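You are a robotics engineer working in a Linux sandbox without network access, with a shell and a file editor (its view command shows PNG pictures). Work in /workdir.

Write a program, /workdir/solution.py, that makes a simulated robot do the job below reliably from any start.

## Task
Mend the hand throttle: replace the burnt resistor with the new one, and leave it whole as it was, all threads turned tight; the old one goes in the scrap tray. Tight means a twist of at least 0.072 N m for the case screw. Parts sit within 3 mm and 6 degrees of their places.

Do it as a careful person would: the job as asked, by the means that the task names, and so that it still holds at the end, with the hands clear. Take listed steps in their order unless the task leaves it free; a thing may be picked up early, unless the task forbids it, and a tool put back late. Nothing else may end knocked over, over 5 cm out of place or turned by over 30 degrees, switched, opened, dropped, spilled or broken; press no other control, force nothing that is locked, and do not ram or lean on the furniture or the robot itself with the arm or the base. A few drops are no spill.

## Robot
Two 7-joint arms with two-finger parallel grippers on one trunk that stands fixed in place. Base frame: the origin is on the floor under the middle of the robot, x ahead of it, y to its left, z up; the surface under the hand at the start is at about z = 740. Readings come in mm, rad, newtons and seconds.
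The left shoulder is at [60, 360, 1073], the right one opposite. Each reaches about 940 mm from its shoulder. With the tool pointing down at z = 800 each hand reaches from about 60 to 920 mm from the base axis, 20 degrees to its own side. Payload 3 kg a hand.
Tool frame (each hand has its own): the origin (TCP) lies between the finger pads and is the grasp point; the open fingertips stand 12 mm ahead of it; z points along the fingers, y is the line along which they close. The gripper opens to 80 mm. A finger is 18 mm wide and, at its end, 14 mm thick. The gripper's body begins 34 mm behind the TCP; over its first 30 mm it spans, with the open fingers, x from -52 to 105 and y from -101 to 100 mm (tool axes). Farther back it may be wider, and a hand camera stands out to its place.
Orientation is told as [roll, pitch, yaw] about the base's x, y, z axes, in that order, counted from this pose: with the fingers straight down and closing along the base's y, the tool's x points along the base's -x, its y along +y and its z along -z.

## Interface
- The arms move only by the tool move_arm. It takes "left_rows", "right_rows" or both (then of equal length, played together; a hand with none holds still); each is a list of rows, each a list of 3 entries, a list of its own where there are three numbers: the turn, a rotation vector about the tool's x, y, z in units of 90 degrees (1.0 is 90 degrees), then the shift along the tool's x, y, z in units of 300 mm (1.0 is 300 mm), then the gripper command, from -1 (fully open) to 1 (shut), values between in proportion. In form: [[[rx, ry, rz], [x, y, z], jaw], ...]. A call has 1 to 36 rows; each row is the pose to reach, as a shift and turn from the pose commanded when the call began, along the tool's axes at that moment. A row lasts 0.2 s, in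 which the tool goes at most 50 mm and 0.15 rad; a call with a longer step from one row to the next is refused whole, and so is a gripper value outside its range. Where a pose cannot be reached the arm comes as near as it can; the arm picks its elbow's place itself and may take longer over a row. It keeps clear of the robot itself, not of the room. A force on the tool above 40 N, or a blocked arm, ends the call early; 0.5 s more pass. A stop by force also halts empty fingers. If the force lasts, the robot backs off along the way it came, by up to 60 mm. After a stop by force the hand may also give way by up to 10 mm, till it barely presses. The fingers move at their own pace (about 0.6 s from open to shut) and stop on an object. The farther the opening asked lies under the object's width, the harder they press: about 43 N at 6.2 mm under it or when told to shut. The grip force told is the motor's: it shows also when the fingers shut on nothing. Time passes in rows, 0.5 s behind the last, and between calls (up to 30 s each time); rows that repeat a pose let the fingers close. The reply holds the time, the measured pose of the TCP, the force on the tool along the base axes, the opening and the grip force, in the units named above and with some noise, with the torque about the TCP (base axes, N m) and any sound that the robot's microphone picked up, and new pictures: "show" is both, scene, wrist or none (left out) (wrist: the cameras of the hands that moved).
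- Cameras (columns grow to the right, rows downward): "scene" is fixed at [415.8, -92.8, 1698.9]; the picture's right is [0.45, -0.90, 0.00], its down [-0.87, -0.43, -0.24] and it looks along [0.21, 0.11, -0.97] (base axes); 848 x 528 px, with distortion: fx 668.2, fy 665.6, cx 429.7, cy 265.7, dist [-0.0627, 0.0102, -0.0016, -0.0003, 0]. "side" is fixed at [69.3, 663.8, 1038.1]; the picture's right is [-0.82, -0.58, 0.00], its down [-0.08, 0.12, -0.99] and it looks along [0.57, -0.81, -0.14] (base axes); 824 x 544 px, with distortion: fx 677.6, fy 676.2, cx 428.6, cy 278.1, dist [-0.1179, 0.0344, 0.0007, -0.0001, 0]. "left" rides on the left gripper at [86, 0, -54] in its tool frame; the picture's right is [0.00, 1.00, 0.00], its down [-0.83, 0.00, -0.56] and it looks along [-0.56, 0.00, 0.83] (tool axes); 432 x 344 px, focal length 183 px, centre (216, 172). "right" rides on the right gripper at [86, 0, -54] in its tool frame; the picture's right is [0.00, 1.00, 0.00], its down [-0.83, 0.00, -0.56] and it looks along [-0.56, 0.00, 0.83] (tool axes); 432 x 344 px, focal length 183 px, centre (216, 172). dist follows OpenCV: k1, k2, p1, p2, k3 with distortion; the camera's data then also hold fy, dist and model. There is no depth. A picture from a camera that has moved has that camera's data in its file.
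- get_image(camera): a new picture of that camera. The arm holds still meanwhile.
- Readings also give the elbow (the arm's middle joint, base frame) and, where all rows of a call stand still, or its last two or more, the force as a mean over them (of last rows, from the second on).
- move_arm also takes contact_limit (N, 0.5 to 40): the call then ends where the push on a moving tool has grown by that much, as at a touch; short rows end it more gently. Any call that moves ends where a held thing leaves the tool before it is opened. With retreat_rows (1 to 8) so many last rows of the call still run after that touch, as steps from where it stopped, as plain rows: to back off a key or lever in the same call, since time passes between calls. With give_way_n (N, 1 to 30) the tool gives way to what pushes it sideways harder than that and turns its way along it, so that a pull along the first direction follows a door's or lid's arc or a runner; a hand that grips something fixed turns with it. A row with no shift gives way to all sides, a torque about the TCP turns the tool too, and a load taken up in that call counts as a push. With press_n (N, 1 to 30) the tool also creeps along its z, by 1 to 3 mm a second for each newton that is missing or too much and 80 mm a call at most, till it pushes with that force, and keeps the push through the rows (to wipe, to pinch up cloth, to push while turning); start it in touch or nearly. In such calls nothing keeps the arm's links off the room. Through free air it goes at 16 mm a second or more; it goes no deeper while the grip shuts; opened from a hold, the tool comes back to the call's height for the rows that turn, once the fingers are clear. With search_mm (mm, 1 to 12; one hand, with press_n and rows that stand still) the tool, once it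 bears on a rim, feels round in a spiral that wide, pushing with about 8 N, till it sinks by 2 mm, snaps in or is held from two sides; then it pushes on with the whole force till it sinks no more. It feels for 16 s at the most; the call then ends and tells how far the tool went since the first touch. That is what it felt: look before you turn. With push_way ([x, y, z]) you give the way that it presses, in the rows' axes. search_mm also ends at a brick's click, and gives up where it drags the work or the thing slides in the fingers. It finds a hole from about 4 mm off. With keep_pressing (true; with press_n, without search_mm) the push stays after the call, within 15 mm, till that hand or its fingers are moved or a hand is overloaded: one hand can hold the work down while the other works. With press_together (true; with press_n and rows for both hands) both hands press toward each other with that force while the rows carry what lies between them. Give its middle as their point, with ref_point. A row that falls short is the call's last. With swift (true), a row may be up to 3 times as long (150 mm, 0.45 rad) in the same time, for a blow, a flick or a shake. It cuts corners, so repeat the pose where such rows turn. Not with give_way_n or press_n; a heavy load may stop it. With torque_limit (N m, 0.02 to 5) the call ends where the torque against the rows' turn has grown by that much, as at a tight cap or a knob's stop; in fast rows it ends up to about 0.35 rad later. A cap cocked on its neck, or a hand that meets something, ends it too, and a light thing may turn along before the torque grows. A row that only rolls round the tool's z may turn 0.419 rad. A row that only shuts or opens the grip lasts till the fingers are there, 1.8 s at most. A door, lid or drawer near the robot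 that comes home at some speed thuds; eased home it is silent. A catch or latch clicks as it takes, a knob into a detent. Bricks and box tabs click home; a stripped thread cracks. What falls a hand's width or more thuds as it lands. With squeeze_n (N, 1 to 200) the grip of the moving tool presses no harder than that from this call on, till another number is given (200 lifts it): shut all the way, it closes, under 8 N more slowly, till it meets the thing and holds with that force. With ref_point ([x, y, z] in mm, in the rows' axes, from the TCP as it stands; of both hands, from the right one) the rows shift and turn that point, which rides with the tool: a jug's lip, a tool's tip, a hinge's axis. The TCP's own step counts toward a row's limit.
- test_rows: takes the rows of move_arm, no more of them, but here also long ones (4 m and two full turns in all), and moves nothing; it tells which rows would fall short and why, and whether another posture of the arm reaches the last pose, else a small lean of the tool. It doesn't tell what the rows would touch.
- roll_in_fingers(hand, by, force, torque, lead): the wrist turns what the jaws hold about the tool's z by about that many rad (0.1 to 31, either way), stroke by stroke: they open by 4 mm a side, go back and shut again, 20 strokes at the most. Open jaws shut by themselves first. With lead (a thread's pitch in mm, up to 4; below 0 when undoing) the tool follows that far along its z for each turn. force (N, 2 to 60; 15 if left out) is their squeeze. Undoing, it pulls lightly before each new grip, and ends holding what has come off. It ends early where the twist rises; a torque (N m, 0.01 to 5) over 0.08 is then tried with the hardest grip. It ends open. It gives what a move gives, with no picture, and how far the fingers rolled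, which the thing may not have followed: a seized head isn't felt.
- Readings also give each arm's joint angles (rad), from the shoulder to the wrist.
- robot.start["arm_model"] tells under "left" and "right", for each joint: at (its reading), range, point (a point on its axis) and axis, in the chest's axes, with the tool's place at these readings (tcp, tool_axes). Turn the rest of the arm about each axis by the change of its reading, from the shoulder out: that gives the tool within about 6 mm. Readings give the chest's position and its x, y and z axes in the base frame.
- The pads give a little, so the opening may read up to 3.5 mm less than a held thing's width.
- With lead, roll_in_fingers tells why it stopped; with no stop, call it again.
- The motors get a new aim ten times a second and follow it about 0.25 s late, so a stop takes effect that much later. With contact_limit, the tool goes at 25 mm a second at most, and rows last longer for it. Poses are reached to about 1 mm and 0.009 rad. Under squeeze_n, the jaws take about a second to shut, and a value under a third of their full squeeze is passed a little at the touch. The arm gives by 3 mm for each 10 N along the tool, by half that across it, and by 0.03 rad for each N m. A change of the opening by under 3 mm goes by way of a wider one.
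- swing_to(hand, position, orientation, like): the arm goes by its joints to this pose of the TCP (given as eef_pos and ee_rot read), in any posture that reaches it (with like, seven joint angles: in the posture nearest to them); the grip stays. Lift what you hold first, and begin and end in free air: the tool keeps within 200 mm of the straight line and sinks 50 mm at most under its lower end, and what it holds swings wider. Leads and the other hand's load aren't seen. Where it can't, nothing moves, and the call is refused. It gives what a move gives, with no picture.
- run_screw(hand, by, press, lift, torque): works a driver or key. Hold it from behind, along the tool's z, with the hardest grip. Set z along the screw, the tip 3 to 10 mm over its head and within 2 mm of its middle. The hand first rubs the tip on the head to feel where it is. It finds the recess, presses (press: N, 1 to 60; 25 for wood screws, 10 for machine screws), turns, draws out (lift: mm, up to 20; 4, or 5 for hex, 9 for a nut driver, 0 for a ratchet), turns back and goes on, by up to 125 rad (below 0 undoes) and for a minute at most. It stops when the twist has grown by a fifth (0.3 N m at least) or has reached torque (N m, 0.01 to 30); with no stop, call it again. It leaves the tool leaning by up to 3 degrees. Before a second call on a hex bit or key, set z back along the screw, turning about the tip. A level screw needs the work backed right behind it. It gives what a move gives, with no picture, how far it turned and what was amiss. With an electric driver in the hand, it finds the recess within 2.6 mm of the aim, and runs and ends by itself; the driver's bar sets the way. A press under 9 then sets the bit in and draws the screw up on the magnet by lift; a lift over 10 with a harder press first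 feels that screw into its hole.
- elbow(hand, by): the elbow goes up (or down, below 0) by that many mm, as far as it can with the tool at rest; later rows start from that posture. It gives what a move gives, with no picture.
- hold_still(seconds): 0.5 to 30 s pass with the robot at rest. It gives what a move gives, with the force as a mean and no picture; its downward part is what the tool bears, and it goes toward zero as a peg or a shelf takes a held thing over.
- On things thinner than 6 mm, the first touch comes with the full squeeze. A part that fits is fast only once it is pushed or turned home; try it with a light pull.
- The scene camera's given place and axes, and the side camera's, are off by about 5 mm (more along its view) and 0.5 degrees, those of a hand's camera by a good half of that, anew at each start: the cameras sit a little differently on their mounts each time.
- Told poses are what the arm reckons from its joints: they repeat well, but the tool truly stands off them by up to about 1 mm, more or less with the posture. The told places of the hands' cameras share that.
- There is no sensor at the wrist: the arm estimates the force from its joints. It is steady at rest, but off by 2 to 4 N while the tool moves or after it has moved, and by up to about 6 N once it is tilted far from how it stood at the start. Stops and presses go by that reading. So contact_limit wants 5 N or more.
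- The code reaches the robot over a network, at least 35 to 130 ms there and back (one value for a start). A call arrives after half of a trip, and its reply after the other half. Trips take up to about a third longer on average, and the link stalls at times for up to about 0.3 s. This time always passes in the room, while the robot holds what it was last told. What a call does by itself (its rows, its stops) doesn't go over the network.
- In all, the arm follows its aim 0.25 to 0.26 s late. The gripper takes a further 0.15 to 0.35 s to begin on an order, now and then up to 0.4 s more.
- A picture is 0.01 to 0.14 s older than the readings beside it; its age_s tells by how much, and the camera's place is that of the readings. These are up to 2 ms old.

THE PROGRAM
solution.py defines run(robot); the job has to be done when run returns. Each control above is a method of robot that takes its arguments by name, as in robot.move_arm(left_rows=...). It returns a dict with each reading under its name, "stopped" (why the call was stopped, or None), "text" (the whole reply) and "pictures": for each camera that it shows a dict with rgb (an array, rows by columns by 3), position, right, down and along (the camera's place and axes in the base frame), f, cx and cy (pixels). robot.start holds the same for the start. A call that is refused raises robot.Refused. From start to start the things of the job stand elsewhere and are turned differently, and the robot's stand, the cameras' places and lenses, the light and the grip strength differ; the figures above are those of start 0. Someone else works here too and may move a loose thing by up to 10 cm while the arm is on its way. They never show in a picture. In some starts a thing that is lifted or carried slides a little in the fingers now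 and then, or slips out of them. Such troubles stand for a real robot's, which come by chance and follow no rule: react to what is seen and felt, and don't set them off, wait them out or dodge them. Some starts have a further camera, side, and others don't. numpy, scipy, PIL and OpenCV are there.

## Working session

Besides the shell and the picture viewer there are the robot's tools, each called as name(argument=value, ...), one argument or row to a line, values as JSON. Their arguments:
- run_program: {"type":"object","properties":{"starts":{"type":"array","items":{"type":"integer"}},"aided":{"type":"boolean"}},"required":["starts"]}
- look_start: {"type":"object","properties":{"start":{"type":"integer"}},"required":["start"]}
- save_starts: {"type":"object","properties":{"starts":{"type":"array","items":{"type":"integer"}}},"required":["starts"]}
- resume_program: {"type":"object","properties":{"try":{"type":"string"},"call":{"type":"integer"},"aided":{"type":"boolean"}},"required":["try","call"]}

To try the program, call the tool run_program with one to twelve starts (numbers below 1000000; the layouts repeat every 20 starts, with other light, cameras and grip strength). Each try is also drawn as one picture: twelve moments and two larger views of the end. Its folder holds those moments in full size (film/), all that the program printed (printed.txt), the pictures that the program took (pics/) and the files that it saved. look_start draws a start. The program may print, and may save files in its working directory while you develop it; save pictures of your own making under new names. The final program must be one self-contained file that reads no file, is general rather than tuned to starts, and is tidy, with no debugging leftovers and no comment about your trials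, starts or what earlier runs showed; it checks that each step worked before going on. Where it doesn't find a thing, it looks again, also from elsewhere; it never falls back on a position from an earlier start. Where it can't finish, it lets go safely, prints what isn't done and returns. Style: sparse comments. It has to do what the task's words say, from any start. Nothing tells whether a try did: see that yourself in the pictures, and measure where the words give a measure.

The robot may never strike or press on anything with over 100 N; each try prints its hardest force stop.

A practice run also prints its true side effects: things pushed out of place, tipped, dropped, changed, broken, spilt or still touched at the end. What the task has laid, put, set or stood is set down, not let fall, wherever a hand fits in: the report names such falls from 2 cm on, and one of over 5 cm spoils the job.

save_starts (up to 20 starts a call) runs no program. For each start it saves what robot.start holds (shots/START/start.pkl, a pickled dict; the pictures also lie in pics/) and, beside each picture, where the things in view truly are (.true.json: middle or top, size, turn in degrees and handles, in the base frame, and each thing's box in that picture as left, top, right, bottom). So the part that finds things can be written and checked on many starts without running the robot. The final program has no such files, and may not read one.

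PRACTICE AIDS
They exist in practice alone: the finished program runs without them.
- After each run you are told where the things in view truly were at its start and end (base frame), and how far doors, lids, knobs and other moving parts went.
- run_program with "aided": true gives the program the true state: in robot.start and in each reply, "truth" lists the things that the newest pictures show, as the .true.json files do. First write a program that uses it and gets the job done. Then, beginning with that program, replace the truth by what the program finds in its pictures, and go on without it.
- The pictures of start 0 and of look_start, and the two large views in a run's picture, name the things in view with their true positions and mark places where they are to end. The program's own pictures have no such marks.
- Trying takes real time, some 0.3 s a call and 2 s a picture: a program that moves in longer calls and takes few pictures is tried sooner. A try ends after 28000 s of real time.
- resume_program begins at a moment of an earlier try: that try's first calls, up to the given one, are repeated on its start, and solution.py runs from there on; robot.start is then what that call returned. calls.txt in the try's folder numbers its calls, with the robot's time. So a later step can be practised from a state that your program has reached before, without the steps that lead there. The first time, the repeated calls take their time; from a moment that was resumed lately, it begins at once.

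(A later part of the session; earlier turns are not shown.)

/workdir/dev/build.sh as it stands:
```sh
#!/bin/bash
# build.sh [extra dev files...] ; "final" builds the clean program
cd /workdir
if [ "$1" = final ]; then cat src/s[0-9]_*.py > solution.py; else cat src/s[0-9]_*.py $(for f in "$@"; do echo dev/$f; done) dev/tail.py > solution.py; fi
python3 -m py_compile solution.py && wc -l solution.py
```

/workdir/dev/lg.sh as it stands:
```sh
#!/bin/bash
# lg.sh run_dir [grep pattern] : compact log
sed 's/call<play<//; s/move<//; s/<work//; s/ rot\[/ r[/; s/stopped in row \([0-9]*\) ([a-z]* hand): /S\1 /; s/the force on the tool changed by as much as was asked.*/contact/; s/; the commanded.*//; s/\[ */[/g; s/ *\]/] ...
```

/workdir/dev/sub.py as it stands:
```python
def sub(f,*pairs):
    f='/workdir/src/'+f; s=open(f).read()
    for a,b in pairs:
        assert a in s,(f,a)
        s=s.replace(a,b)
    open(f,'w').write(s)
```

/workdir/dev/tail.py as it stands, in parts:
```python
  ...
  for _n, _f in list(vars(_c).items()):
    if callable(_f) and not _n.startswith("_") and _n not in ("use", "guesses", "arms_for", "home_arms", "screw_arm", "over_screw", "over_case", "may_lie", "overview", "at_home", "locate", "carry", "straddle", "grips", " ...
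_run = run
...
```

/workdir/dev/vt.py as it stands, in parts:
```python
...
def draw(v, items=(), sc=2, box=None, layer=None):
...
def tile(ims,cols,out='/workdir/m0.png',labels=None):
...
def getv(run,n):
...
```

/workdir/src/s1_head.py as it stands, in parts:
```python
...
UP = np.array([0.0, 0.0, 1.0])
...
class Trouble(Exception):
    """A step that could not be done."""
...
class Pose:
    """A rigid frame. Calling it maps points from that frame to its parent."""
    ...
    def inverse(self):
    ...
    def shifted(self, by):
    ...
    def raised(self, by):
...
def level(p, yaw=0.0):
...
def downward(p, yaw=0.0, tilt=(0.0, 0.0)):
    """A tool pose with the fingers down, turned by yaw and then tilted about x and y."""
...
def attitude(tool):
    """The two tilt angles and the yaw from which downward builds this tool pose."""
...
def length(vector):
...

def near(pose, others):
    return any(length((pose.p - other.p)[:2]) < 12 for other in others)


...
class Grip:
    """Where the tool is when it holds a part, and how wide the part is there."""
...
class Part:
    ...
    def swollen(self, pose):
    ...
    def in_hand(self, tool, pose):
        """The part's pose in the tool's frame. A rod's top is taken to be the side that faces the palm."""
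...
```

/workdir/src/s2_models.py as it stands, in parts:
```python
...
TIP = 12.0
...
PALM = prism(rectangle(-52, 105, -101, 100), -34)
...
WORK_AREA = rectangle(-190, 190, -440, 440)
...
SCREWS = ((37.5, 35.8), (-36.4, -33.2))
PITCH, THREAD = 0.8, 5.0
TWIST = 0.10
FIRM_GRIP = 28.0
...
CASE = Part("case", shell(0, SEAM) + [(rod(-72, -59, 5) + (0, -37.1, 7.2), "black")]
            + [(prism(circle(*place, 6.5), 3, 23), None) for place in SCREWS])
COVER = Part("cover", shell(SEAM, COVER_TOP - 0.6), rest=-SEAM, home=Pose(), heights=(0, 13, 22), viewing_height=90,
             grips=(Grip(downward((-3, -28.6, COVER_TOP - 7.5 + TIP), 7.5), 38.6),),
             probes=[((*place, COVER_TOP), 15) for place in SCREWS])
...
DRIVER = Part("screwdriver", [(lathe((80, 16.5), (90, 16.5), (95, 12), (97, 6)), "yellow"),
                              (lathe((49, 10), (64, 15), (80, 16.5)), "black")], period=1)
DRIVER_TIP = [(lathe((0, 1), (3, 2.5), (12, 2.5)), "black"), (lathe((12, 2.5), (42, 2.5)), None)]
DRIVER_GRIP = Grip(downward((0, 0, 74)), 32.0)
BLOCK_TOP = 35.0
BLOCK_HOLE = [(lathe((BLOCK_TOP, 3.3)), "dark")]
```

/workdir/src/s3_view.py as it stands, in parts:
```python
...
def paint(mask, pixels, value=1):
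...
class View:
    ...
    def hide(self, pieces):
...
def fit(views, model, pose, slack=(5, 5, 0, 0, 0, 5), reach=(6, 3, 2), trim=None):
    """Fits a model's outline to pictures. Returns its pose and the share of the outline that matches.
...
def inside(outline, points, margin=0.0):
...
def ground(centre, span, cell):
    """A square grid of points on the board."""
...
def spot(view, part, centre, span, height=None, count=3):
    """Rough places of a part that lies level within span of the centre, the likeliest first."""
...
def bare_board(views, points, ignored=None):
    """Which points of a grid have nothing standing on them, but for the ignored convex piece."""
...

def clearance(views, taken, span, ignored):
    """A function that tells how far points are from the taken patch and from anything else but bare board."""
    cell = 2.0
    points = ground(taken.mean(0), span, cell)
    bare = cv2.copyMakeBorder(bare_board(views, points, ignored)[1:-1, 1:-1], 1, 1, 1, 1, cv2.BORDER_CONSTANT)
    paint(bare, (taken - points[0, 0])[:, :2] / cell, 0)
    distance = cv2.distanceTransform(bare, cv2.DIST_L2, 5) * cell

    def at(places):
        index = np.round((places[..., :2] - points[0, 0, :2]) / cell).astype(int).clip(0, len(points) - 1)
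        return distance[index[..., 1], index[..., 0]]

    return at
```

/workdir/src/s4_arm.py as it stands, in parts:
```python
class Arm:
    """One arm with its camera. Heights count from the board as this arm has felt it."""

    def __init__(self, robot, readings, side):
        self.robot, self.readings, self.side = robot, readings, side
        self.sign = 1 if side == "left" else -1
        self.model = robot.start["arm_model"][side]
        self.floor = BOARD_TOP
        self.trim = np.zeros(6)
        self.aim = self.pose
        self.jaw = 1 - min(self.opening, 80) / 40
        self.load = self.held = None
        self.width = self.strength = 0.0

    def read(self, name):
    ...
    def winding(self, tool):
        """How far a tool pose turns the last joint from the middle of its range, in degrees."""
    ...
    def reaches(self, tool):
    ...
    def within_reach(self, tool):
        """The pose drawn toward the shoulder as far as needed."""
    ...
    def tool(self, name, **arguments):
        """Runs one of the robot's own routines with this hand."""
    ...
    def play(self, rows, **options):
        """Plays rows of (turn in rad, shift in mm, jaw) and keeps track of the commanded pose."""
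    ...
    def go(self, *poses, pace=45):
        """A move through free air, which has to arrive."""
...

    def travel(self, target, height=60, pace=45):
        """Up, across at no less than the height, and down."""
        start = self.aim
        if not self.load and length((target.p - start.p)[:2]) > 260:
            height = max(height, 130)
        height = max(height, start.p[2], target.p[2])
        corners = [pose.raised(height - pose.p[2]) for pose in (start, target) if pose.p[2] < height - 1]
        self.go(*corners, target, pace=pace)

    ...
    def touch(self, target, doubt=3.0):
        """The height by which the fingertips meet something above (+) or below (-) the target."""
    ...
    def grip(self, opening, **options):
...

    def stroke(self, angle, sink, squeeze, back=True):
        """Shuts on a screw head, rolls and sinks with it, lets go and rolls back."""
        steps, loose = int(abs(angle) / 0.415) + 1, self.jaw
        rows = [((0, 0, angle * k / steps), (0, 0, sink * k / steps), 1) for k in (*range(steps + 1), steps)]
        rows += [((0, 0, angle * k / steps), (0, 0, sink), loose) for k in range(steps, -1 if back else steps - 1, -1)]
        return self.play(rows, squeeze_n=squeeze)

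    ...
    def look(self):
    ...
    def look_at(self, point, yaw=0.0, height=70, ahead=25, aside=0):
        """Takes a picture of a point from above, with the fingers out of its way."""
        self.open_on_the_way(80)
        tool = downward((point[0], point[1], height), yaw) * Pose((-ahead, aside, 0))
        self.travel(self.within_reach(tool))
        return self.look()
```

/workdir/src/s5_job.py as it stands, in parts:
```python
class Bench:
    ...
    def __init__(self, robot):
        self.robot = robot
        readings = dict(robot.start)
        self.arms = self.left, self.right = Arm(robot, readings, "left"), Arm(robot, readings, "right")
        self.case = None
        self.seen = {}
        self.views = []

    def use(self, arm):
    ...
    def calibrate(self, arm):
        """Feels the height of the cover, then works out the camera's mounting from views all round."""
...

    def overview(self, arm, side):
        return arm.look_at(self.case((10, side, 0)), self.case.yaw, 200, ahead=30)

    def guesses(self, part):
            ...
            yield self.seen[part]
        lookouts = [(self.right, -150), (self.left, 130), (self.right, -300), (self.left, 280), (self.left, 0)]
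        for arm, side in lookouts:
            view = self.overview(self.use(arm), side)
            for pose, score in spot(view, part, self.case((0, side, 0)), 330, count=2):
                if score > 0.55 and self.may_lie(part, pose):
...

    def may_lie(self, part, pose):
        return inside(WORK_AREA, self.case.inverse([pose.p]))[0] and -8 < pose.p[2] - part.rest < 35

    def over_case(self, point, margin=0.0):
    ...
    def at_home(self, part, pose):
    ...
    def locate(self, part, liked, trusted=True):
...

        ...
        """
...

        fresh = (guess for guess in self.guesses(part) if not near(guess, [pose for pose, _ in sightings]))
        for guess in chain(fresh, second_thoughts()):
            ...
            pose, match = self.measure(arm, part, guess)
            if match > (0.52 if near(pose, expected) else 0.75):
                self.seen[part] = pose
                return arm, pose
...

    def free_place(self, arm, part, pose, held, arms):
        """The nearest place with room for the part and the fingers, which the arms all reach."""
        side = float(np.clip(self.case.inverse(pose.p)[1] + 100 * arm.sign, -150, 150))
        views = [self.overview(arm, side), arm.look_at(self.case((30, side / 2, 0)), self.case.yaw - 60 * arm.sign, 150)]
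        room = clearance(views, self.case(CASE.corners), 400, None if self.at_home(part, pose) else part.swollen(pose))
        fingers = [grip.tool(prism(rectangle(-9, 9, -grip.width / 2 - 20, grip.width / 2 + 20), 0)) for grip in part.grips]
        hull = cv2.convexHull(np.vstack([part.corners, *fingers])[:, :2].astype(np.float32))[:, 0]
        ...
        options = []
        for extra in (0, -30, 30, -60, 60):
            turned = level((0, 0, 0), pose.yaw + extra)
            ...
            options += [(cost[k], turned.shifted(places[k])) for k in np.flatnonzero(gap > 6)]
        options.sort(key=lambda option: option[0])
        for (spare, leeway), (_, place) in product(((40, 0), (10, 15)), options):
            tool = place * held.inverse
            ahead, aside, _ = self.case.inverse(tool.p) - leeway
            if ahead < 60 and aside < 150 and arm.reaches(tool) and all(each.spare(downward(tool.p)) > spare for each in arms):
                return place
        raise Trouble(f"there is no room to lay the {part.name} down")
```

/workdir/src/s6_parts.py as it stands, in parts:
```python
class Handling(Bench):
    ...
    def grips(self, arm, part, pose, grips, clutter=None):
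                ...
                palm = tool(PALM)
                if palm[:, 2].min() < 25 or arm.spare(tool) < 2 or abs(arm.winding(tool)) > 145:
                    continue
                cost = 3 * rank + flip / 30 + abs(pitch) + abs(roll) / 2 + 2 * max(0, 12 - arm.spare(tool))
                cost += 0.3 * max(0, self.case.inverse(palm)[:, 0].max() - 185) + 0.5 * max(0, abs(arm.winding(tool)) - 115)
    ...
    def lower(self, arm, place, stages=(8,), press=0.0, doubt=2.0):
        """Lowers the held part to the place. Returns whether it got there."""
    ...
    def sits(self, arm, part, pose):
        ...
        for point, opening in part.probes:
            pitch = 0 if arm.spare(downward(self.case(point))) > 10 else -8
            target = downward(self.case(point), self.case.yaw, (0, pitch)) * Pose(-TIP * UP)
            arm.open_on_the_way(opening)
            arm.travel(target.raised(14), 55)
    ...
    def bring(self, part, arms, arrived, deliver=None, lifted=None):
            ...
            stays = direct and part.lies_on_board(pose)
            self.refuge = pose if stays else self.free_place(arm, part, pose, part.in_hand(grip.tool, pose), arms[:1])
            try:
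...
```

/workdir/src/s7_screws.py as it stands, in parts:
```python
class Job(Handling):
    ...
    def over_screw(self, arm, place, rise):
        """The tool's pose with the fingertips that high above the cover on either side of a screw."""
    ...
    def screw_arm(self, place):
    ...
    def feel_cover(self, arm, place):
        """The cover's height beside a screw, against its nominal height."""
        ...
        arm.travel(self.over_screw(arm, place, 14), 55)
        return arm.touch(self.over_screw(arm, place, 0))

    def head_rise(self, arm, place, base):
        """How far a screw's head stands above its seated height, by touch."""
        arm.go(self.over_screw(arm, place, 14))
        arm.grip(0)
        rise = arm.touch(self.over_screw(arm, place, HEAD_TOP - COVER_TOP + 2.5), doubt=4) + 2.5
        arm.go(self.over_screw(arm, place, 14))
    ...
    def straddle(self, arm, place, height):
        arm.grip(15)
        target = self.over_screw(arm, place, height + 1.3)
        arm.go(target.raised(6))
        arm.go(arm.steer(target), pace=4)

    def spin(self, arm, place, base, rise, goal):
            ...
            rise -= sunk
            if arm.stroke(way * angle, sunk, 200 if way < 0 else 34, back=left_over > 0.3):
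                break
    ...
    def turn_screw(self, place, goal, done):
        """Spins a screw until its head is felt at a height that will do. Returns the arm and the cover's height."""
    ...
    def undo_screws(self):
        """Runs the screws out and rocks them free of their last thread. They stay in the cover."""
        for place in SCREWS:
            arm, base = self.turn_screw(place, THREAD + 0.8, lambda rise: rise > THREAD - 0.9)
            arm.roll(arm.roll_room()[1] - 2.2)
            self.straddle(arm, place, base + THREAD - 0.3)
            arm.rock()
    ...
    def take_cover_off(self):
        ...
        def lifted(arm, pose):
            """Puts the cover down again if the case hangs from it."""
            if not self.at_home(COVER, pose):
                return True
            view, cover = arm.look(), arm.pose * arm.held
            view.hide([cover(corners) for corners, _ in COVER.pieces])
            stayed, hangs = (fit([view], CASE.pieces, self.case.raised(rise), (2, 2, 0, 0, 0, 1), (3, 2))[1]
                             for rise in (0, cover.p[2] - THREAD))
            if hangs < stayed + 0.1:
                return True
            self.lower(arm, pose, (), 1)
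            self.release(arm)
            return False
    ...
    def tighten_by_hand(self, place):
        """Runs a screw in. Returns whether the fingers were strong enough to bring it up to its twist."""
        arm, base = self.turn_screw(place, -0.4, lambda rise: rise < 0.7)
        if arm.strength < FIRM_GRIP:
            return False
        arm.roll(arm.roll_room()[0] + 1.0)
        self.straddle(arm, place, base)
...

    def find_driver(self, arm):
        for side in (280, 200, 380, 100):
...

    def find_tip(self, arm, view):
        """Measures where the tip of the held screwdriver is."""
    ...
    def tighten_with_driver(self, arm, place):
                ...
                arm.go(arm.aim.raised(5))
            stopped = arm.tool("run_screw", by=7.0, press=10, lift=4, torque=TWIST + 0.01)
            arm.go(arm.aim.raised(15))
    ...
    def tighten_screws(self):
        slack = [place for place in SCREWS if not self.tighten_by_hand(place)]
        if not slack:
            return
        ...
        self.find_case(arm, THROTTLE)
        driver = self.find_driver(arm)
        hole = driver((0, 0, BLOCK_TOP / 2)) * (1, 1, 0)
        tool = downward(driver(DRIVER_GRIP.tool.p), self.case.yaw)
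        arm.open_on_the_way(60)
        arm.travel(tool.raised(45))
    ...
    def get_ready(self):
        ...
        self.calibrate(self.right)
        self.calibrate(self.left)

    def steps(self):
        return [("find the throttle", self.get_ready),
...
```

```bash
cd /workdir; python3 dev/ev.py $(ls runs | grep ^023) | cut -c1-420; dev/lg.sh 023_start26 | grep -n "free_place\|VIEW" | tail -12 | cut -c1-330; cat dev/t24.py
```

```text
start21 rdy@63 undo@260 pick-cove#126 lower-NO#131 !the cover did not go all the way down see_case-NO#140 see_case-NO#142 see_case-NO#144 !the case was not found
start22 rdy@60 undo@256 pick-cove#127 lower-NO#132 !the cover did not go all the way down see_case-NO#141 see_case-NO#143 see_case-NO#145 !the case was not found
start23 rdy@66 undo@261 pick-cove#123 lower-NO#128 !the cover did not go all the way down see_case-NO#137 see_case-NO#139 see_case-NO#141 !the case was not found
start24 rdy@63 undo@254 pick-cove#123 undo@385 pick-cove#207 COVOFF@416 settrg@425 pick-trig#244 TRGOUT@475 pick-burn#282 SCRAP@527 weak-new 0.44#305 weak-new 0.42#311 pick-new#326 NEW@618 pick-trig#358 BACK@669 pick-cove#391 BACK@713 hand-NO hand-NO drv [#515 left the tool] !the screwdriver slipped out of the fingers
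start25 rdy@63 undo@260 pick-cove#123 lower-NO#128 !the cover did not go all the way down see_case-NO#137 see_case-NO#139 see_case-NO#141 !the case was not found
start26 rdy@64 undo@254 !there is no room to lay the cover down
start28 rdy@63 undo@254 pick-cove#123 undo@382 pick-cove#207 COVOFF@413 settrg@423 pick-trig#244 TRGOUT@472 pick-burn#283 pick-burn#301 SCRAP@555 pick-new#329 pick-new#348 NEW@648 pick-trig#380 BACK@700 pick-cove#413 BACK@743 TIGHT@935 settrg@945
start29 rdy@62 undo@254 pick-cove#124 lower-NO#130 see_case-NO#134 pick-cove#147 lower-NO#151 !the cover did not go all the way down see_case-NO#160 see_case-NO#162 see_case-NO#164 !the case was not found
start30 rdy@62 undo@258 pick-cove#128 lower-NO#133 !the cover did not go all the way down see_case-NO#142 see_case-NO#144 see_case-NO#146 !the case was not found
start37 [#3 out of reach] rdy@65 undo@261 pick-cove#123 undo@402 pick-cove#208 undo@529 pick-cove#293 COVOFF@562 settrg@572 pick-trig#330 TRGOUT@624 pick-burn#369 pick-burn#389 weak-burn0.26#416 weak-burn0.29#420 weak-burn0.32#435 SCRAP@811 pick-new#458 [#477 out of reach] [#478 out of reach] [#479 out of reach] pick-new#489 pick-new#508 [#525 out of reach] [#526 out of reach] [#527 out of reach] pick-new#537 pick-ne
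start38 [#3 out of reach] rdy@62 undo@253 pick-cove#123 lower-NO#128 !the cover did not go all the way down see_case-NO#137 see_case-NO#139 see_case-NO#141 !the case was not found
start39 rdy@63 undo@260 pick-cove#123 lower-NO#128 !the cover did not go all the way down see_case-NO#137 see_case-NO#139 see_case-NO#141 !the case was not found
39:VIEW 27 look_at<calibrate<get_ready<run new [851, -204, 752] y-21; trigger [776, -9, 760] y-90 t2; cover [756, -29, 767] y-90; screw [778, 12, 771] y-90; screw [704, -57, 771] y-90; burnt [812, -24, 760] y-90; case [750, -29, 757] y-90; tray [730, -310, 757] y-90; screwdriver [758, 271, 794] y75 t87
41:VIEW 29 look_at<calibrate<get_ready<run new [851, -204, 752] y-21; trigger [776, -9, 760] y-90 t2; cover [756, -29, 767] y-90; screw [778, 12, 771] y-90; screw [704, -57, 771] y-90; burnt [812, -24, 760] y-90; case [750, -29, 757] y-90; tray [730, -310, 757] y-90; screwdriver [758, 271, 794] y75 t87
43:VIEW 31 look_at<calibrate<get_ready<run new [851, -204, 752] y-21; trigger [776, -9, 760] y-90 t2; cover [756, -29, 767] y-90; screw [778, 12, 771] y-90; screw [704, -57, 771] y-90; burnt [812, -24, 760] y-90; case [750, -29, 757] y-90; tray [730, -310, 757] y-90; screwdriver [758, 271, 794] y75 t87
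45:VIEW 33 look_at<calibrate<get_ready<run new [851, -204, 752] y-21; trigger [776, -9, 760] y-90 t2; cover [756, -29, 767] y-90; screw [778, 12, 771] y-90; screw [704, -57, 771] y-90; burnt [812, -24, 760] y-90; case [750, -29, 757] y-90; screwdriver [758, 271, 794] y75 t87; tray [730, -310, 757] y-90
50:VIEW 35 look_at<see_case<find_case<feel_cover new [851, -204, 752] y-21; trigger [776, -9, 760] y-90 t2; cover [756, -29, 767] y-90; screw [778, 12, 771] y-90; screw [704, -57, 771] y-90; burnt [812, -24, 760] y-90; case [750, -29, 757] y-90; screwdriver [758, 271, 794] y75 t87; tray [730, -310, 757] y-90
101:VIEW 73 look_at<see_case<find_case<feel_cover new [851, -204, 753] y-21; trigger [776, -9, 760] y-92 t2; cover [756, -29, 767] y-89; screw [777, 11, 776] y-30; screw [704, -59, 771] y-89; burnt [812, -24, 760] y-89 t2; case [750, -30, 757] y-89; screwdriver [758, 271, 794] y66 t87; tray [730, -310, 757] y-90
154:VIEW 112 look_at<see_case<measure<locate new [851, -204, 753] y-21; trigger [776, -9, 760] y-90 t1; cover [756, -29, 767] y-89; screw [777, 11, 776] y-30; screw [704, -59, 776] y154; burnt [812, -24, 760] y-89; case [750, -30, 757] y-89; tray [730, -310, 757] y-90; screwdriver [758, 271, 794] y58 t87
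158:VIEW 114 look_at<measure<locate<bring new [851, -204, 753] y-21; trigger [776, -9, 760] y-90 t1; cover [756, -29, 767] y-89; screw [777, 11, 776] y-30; screw [704, -59, 776] y154; case [750, -30, 757] y-89; screwdriver [758, 271, 794] y58 t87; tray [730, -310, 757] y-90
160:VIEW 116 look_at<measure<locate<bring new [851, -204, 753] y-21; trigger [776, -9, 760] y-90 t1; cover [756, -29, 767] y-89; screw [777, 11, 776] y-30; screw [704, -59, 776] y154; burnt [812, -24, 760] y-89; case [750, -30, 757] y-89; tray [730, -310, 757] y-90; screwdriver [758, 271, 794] y58 t87
181:VIEW 118 look_at<overview<free_place<bring new [851, -204, 753] y-21; trigger [776, -9, 760] y-90 t1; cover [756, -29, 767] y-89; screw [777, 11, 776] y-30; screw [704, -59, 776] y154; case [750, -30, 757] y-89; tray [730, -310, 757] y-90; screwdriver [758, 271, 794] y58 t87
183:VIEW 120 look_at<free_place<bring<take_cover_off new [851, -204, 753] y-21; trigger [776, -9, 760] y-90 t1; cover [756, -29, 767] y-89; screw [777, 11, 776] y-30; screw [704, -59, 776] y154; case [750, -30, 757] y-89; tray [730, -310, 757] y-90; screwdriver [758, 271, 794] y58 t87
184: TROUBLE free_place there is no room to lay the cover down
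exec(open('/workdir/dev/vt.py').read())
import re,glob
for run in sorted(glob.glob('/workdir/runs/021_*')):
    run=run.split('/')[-1]
    L=open(f'/workdir/runs/{run}/log.txt').read().split('\n'); load_=None; out=[]
    for l in L:
        m=re.match(r'  = pick (\w+)',l)
        if m: load_=m[1]
        m=re.match(r'  FIT has_slid<set_down \[\] \[(\d+)\]',l)
        if m and load_=='trigger':
            v=getv(run,int(m[1])); T=v.truth.get('wiper trigger')
            best_=None
            g=TRIGGER.grips[0].tool
            g=g if abs(wrap(attitude(v.tool)[2]-170))<90 else g*level((0,0,0),180)
            held=g.inverse
            model=[(held(c),col) for c,col in TRIGGER.pieces]
            P,mm=fit([v],model,v.tool,(1.5,1,2,0,2,6),(3,2,2))
            H=v.tool.inverse*P*held
            out.append("hub d%s yaw%.1f m%.2f truthyaw %.0f"%((H.p-held.p).round(1),wrap((v.tool*H).yaw-(v.tool*held).yaw),mm,wrap(T['yaw']+90-(v.tool*held).yaw)))
    print(run[4:],' | '.join(out))
```

```bash
cd /workdir; cat > dev/t25.py <<'E'
exec(open('/workdir/dev/vt.py').read())
vs=[getv('023_start26',n) for n in (118,120)]
case=level((741,-24.5,0),1)
pts=ground(case.p,400,2.0)
b=bare_board(vs,pts,None)
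im=cv2.cvtColor(np.uint8(b*255).T[::-1,::-1].copy(),cv2.COLOR_GRAY2BGR)
tile([draw(v,(),1) for v in vs]+[im],3)
for v in vs: print(v.tool.p, attitude(v.tool))
E
python3 dev/t25.py
```

```text
[ 781.  -124.1  199.7] [0.17 0.12 0.69]
[782.6 -52.4 148.9] [-0.19  0.24 60.68]
```

View /workdir/m0.png

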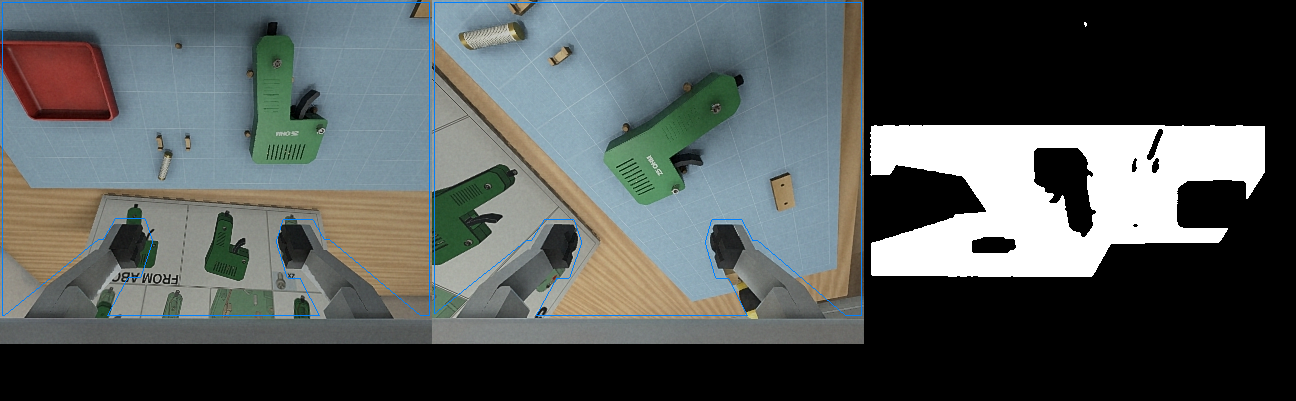

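```bash
cd /workdir; cp -r src /tmp/src_025; cat > /tmp/ed.py <<'E'
exec(open('/workdir/dev/sub.py').read())
sub('s1_head.py',('''def near(pose, others):
    return any(length((pose.p - other.p)[:2]) < 12 for other in others)
''','''def distance_to(pose, others):
    """How far it is along the board from a pose to the nearest of the others."""
    return min((length((pose.p - other.p)[:2]) for other in others), default=np.inf)
'''))
sub('s2_models.py',('TWIST = 0.10','TWIST = 0.09'),
('''DRIVER_GRIP = Grip(downward((0, 0, 74)), 32.0)
''','''DRIVER_GRIP = Grip(downward((0, 0, 74)), 32.0)
DRIVER_TOP = 97.0
'''))
sub('s4_arm.py',('def __init__(self, robot, readings, side):\n        self.robot, self.readings, self.side = robot, readings, side','def __init__(self, robot, readings, posts, side):\n        self.robot, self.readings, self.posts, self.side = robot, readings, posts, side'),
('''    def travel(self, target, height=60, pace=45):
''','''    def headroom(self, start, end):
        """The height at which first the palm and then the fingers pass over the upright screwdriver."""
        gap = min(distance_to(Pose(place), self.posts) for place in np.linspace(start.p, end.p, 30))
        return 0 if gap > 135 else DRIVER_TOP - 27 if gap > 95 else DRIVER_TOP + 20

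    def travel(self, target, height=60, pace=45):
'''),
('height = max(height, start.p[2], target.p[2])','height = max(height, start.p[2], target.p[2], self.headroom(start, target))'),
('''        tool = downward((point[0], point[1], height), yaw) * Pose((-ahead, aside, 0))
        self.travel(self.within_reach(tool))
''','''        tool = self.within_reach(downward((point[0], point[1], height), yaw) * Pose((-ahead, aside, 0)))
        self.travel(tool.raised(max(0, self.headroom(tool, tool) - height)))
'''),
('''    def stroke(self, angle, sink, squeeze, back=True):''','''    def stroke(self, angle, sink, back=True):'''),
('return self.play(rows, squeeze_n=squeeze)','return self.play(rows, squeeze_n=200)'))
sub('s5_job.py',('''        self.arms = self.left, self.right = Arm(robot, readings, "left"), Arm(robot, readings, "right")
''','''        self.posts = []
        self.arms = self.left, self.right = [Arm(robot, readings, self.posts, side) for side in ("left", "right")]
'''),
('''    def overview(self, arm, side):
        return arm.look_at(self.case((10, side, 0)), self.case.yaw, 200, ahead=30)
''','''    def overview(self, arm, side, ahead=10):
        return arm.look_at(self.case((0, side, 0)), self.case.yaw, 200, ahead)

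    def find_driver(self, arm):
        """The pose of the screwdriver where it stands upright, if it does."""
        handle = DRIVER_GRIP.tool.p
        model = [(corners - handle, colour) for corners, colour in DRIVER.pieces]
        for side in (280, 200, 380, 100):
            for guess, _ in spot(self.overview(arm, side, 40), DRIVER, self.case((0, side, 0)), 180, count=2):
                views = [arm.look_at(guess.p, self.case.yaw + yaw, 150, ahead=25) for yaw in (-90, 0)]
                pose, match = fit(views, model, level(guess.p + handle), (20, 20, 0, 4, 4, 0), (12, 6, 3, 3))
                if match > 0.4:
                    self.posts[:] = [pose]
                    return pose * Pose(-handle)
        return None
'''),
('''        lookouts = [(self.right, -150), (self.left, 130), (self.right, -300), (self.left, 280), (self.left, 0)]
        for arm, side in lookouts:
            view = self.overview(self.use(arm), side)
''','''        for side, ahead in ((-150, 10), (-110, -50), (110, -50), (130, 40), (-300, 0), (280, 0), (0, 40)):
            view = self.overview(self.use(self.right if side < 0 else self.left), side, ahead)
'''),
('''        return inside(WORK_AREA, self.case.inverse([pose.p]))[0] and -8 < pose.p[2] - part.rest < 35
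''','''        on_board = inside(WORK_AREA, self.case.inverse([pose.p]))[0] and -8 < pose.p[2] - part.rest < 35
        return on_board and distance_to(pose, self.posts) > 45
'''),
('''if not near(guess, [pose for pose, _ in sightings]))''','''if distance_to(guess, [pose for pose, _ in sightings]) > 12)'''),
('''            if match > (0.52 if near(pose, expected) else 0.75):
''','''            stray = distance_to(pose, expected)
            if match > (0.52 if stray < 12 else 0.62 if stray < 60 else 0.75):
'''),
('''    def free_place(self, arm, part, pose, held, arms):
        """The nearest place with room for the part and the fingers, which the arms all reach."""
        side = float(np.clip(self.case.inverse(pose.p)[1] + 100 * arm.sign, -150, 150))
        views = [self.overview(arm, side), arm.look_at(self.case((30, side / 2, 0)), self.case.yaw - 60 * arm.sign, 150)]
        room = clearance(views, self.case(CASE.corners), 400, None if self.at_home(part, pose) else part.swollen(pose))
''','''    def rooms(self, views, part, pose):
        """Places with room for a part and the fingers, the handiest first."""
        hidden = () if self.at_home(part, pose) else (part.swollen(pose), self.case(CASE.corners))
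        room = clearance(views, self.case.p, 400, *hidden)
'''),
('for extra in (0, -30, 30, -60, 60):','for extra in (0, -30, 30, -60, 60, -90, 90):'),
('''        options.sort(key=lambda option: option[0])
        for (spare, leeway), (_, place) in product(((40, 0), (10, 15)), options):
            tool = place * held.inverse
            ahead, aside, _ = self.case.inverse(tool.p) - leeway
            if ahead < 60 and aside < 150 and arm.reaches(tool) and all(each.spare(downward(tool.p)) > spare for each in arms):
                return place
''','''        return [place for _, place in sorted(options, key=lambda option: option[0])]

    def free_place(self, arm, part, pose, held, taker):
        """Where an arm can lay a part down so that the taker reaches it too, clear of the leaflet and the screwdriver."""
        side = float(np.clip(self.case.inverse(pose.p)[1] + 100 * arm.sign, -150, 150))
        views = [arm.look_at(self.case((30, side / 2, 0)), self.case.yaw - 60 * arm.sign, 150)]
        for side, ahead, spare, leeway in ((side, -20, 40, 0), (-side / 2, -50, 25, 5), (side, 50, 10, 15)):
            views.append(self.overview(arm, side, ahead))
            for place in self.rooms(views, part, pose):
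                tool = place * held.inverse
                clear = self.case.inverse(tool.p)[0] < 60 + leeway and distance_to(tool, self.posts) > 155 - leeway
                if clear and arm.reaches(tool) and taker.spare(downward(tool.p)) > spare:
                    return place
'''))
sub('s3_view.py',('''def clearance(views, taken, span, ignored):
    """A function that tells how far points are from the taken patch and from anything else but bare board."""
    cell = 2.0
    points = ground(taken.mean(0), span, cell)
''','''def clearance(views, centre, span, ignored=None, taken=None):
    """A function that tells how far points are from the taken patch and from anything else but bare board."""
    cell = 2.0
    points = ground(centre, span, cell)
'''),
('''    paint(bare, (taken - points[0, 0])[:, :2] / cell, 0)
''','''    if taken is not None:
        paint(bare, (taken - points[0, 0])[:, :2] / cell, 0)
'''))
sub('s6_parts.py',('part.in_hand(grip.tool, pose), arms[:1])','part.in_hand(grip.tool, pose), arms[0])'),
('''                if palm[:, 2].min() < 25 or arm.spare(tool) < 2 or abs(arm.winding(tool)) > 145:
                    continue
''','''                posts = np.reshape([tool.inverse(post.p) for post in self.posts], (-1, 3))
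                if palm[:, 2].min() < 25 or inside(PALM[:, :2], posts, 19).any() or arm.spare(tool) < 2 or abs(arm.winding(tool)) > 145:
                    continue
'''),
('''            pitch = 0 if arm.spare(downward(self.case(point))) > 10 else -8
            target = downward(self.case(point), self.case.yaw, (0, pitch)) * Pose(-TIP * UP)
''','''            for pitch in (0, -8, -16):
                target = downward(self.case(point), self.case.yaw, (0, pitch)) * Pose(-TIP * UP)
                if arm.spare(target) > 6:
                    break
'''))
s=open('/workdir/src/s7_screws.py').read()
a=s.index('    def find_driver(self, arm):'); b=s.index('    def find_tip(')
open('/workdir/src/s7_screws.py','w').write(s[:a]+s[b:])
sub('s7_screws.py',('sunk, 200 if way < 0 else 34, back=left_over > 0.3)','sunk, back=left_over > 0.3)'),
('''            """Puts the cover down again if the case hangs from it."""
            if not self.at_home(COVER, pose):
                return True
            view, cover = arm.look(), arm.pose * arm.held
            view.hide([cover(corners) for corners, _ in COVER.pieces])
            stayed, hangs = (fit([view], CASE.pieces, self.case.raised(rise), (2, 2, 0, 0, 0, 1), (3, 2))[1]
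                             for rise in (0, cover.p[2] - THREAD))
            if hangs < stayed + 0.1:
                return True
            self.lower(arm, pose, (), 1)
''','''            """Looks from a step aside whether the case has stayed. If it hangs from the cover, puts both back."""
            if not self.at_home(COVER, pose):
                return True
            above = arm.aim.raised(10)
            arm.go(above, above.shifted((0, 50 * arm.sign, 0)), pace=20)
            view, cover = arm.look(), arm.pose * arm.held
            view.hide([cover(corners) for corners, _ in COVER.pieces])
            if fit([view], CASE.pieces, self.case, (4, 4, 0, 0, 0, 3), (5, 3, 2))[1] > 0.4:
                return True
            arm.go(above, pace=20)
            self.lower(arm, pose, (), 1)
'''),
('''        """Runs a screw in. Returns whether the fingers were strong enough to bring it up to its twist."""
        arm, base = self.turn_screw(place, -0.4, lambda rise: rise < 0.7)
        if arm.strength < FIRM_GRIP:
            return False
''','''        """Returns whether the fingers were strong enough to bring a seated screw up to its twist."""
        if max(arm.strength for arm in self.arms) < FIRM_GRIP:
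            return False
        arm = self.screw_arm(place)
        base = self.feel_cover(arm, place)
'''),
('''        slack = [place for place in SCREWS if not self.tighten_by_hand(place)]
''','''        for place in SCREWS:
            self.turn_screw(place, -0.9, lambda rise: rise < 0.7)
        slack = [place for place in SCREWS if not self.tighten_by_hand(place)]
'''),
('''        driver = self.find_driver(arm)
''','''        driver = self.find_driver(arm)
        if not driver:
            raise Trouble("the screwdriver was not found")
'''),
('torque=TWIST + 0.01','torque=TWIST + 0.02'),
('''        self.calibrate(self.left)
''','''        self.calibrate(self.left)
        self.find_driver(self.left)
'''))
E
python3 /tmp/ed.py; grep -n "near(" src/*.py; cat dev/t17.py; dev/build.sh; python3 dev/t17.py
```

```text
exec(open('/workdir/dev/vt.py').read())
import types,time
st=load('/workdir/shots/0/start.pkl')
class R:
    start=st; Refused=Exception
j=Job(R()); run='018_start0'
j.case=level((541.2,75.6,0),0)
def show(g): print('  grip',j.case.inverse(g.tool.p),attitude(g.tool).round(),g.width)
for part,ns,guess,arm in [(COVER,(89,91),j.case,j.left),(TRIGGER,(119,121),j.case*PIVOT,j.left),(TRIGGER,(145,147),level((491,116,0),-2),j.left),(BURNT,(157,159),j.case*SEAT,j.right),(BURNT,(183,185),level((597,-165,10),90),j.right),(NEW,(193,195),level((652,-21,6.5),52),j.left),(NEW,(216,218),j.case*SEAT,j.left),(TRAY,(152,154),level((595,-167,0),143),j.right)]:
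    t=time.time(); j.views=[getv(run,n) for n in ns]; P,m=j.explain(j.views,part,guess); print(part.name,fm(P),round(m,2),part.lies_on_board(P),part.home and j.at_home(part,P))
    if part.grips: show(j.choose_grip(arm,part,P,[]))
    print('  %.2fs'%(time.time()-t))
trim=np.array([0.4,-0.85,-2.3,-0.2,-0.12,-0.08])
def ov(f):
    d=load('/workdir/runs/'+f+'.pkl'); T=Pose(d['p'],d['R']).raised(-746); return View(d['pic'],746,trim,T,float(d['op']))
a7,a8,b2=ov('002_start0/a7'),ov('002_start0/a8'),ov('003_start0/b2')
g=spot(a8,DRIVER,j.case((0,280,0)),180,count=2); print([(fm(p),s) for p,s in g])
h=DRIVER_GRIP.tool.p; model=[(c-h,k) for c,k in DRIVER.pieces]
P,m=fit([a7,a8],model,level(g[0][0].p+h),(20,20,0,4,4,0),(12,6,3,3)); D=P*Pose(-h); print(fm(P),m,fm(D))
j.left.held=Pose((0,0,74.5),FINGERS_DOWN); j.find_tip(j.left,b2); print(j.left.held.p, j.left.held.R[:,2])
H,m=fit([b2],BLOCK_HOLE,level((557,368,0)),(8,8,0,0,0,0),(8,4,2)); print(fm(H),m)
tile([crop(a8,[(model,P)],50,4),crop(a7,[(model,P)],50,4),crop(b2,[(DRIVER_TIP,b2.tool*j.left.held),(BLOCK_HOLE,H)],33,6)],3)
1447 solution.py
cover [541.53  76.24   0.14] y0.2 lean0.3 0.81 False True
  grip [ -2.36 -27.9   33.72] [-0.  0.  8.] 38.6
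  0.13s
trigger [579.5  87.3   3. ] y-2.5 lean0.0 0.93 False True
  grip [16.42 14.97 26.5 ] [  0.  -0. 166.] 6.2
  0.16s
trigger [491.97 116.14   0.  ] y-0.3 lean0.0 0.95 True False
  grip [-71.22  42.94  23.5 ] [  0.  -0. 168.] 6.2
  0.15s
burnt resistor [612.7  75.6  13.6] y90.4 lean0.0 0.81 False True
  grip [69.5  -3.01 22.37] [  0. -13.  90.] 11.8
  0.17s
burnt resistor [ 597.77 -164.86   10.9 ] y90.9 lean0.4 0.78 False False
  grip [  56.35 -226.53   20.01] [ 0.  0. 91.] 11.8
  0.20s
new resistor [652.95 -21.25   6.4 ] y53.2 lean0.0 1.07 True False
  grip [111.75 -96.85  17.9 ] [  0.  -0. -37.] 49.0
  0.12s
new resistor [612.7  75.6  13.6] y90.0 lean0.0 0.98 False True
  grip [69.48 -3.   22.37] [  0. -13. -90.] 11.8
  0.14s
scrap tray [ 595.24 -167.49    0.  ] y144.0 lean0.0 1.03 True None
  0.08s
[('[554.7 369.1   0. ] y0.0 lean0.0', 0.6413537859916687)]
[557.95 368.39  74.  ] y0.0 lean0.4 0.51 [558.04 367.85   0.  ] y0.0 lean0.4
[-3.96 -5.05 74.5 ] [ 0.05  0.07 -1.  ]
[559.68 364.92   0.  ] y0.0 lean0.0 1.0
```

```bash
cd /workdir; cat > /tmp/ed.py <<'E'
exec(open('/workdir/dev/sub.py').read())
sub('s7_screws.py',('''        return arm.touch(self.over_screw(arm, place, 0))
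''','''        base = arm.touch(self.over_screw(arm, place, 0))
        arm.go(self.over_screw(arm, place, 14))
        return base
'''),
('''by touch."""
        arm.go(self.over_screw(arm, place, 14))
        arm.grip(0)
''','''by touch."""
        arm.grip(0)
'''),
('''                break
        arm.grip(15)
        arm.go(arm.aim.raised(10))
''','''                break
        arm.grip(15)
        arm.go(self.over_screw(arm, place, 14))
'''))
E
python3 /tmp/ed.py; sed -i 's/"hover", "release", "find_case")/"hover", "release", "find_case", "rooms")/' dev/tail.py; dev/build.sh
```

```text
1448 solution.py
```

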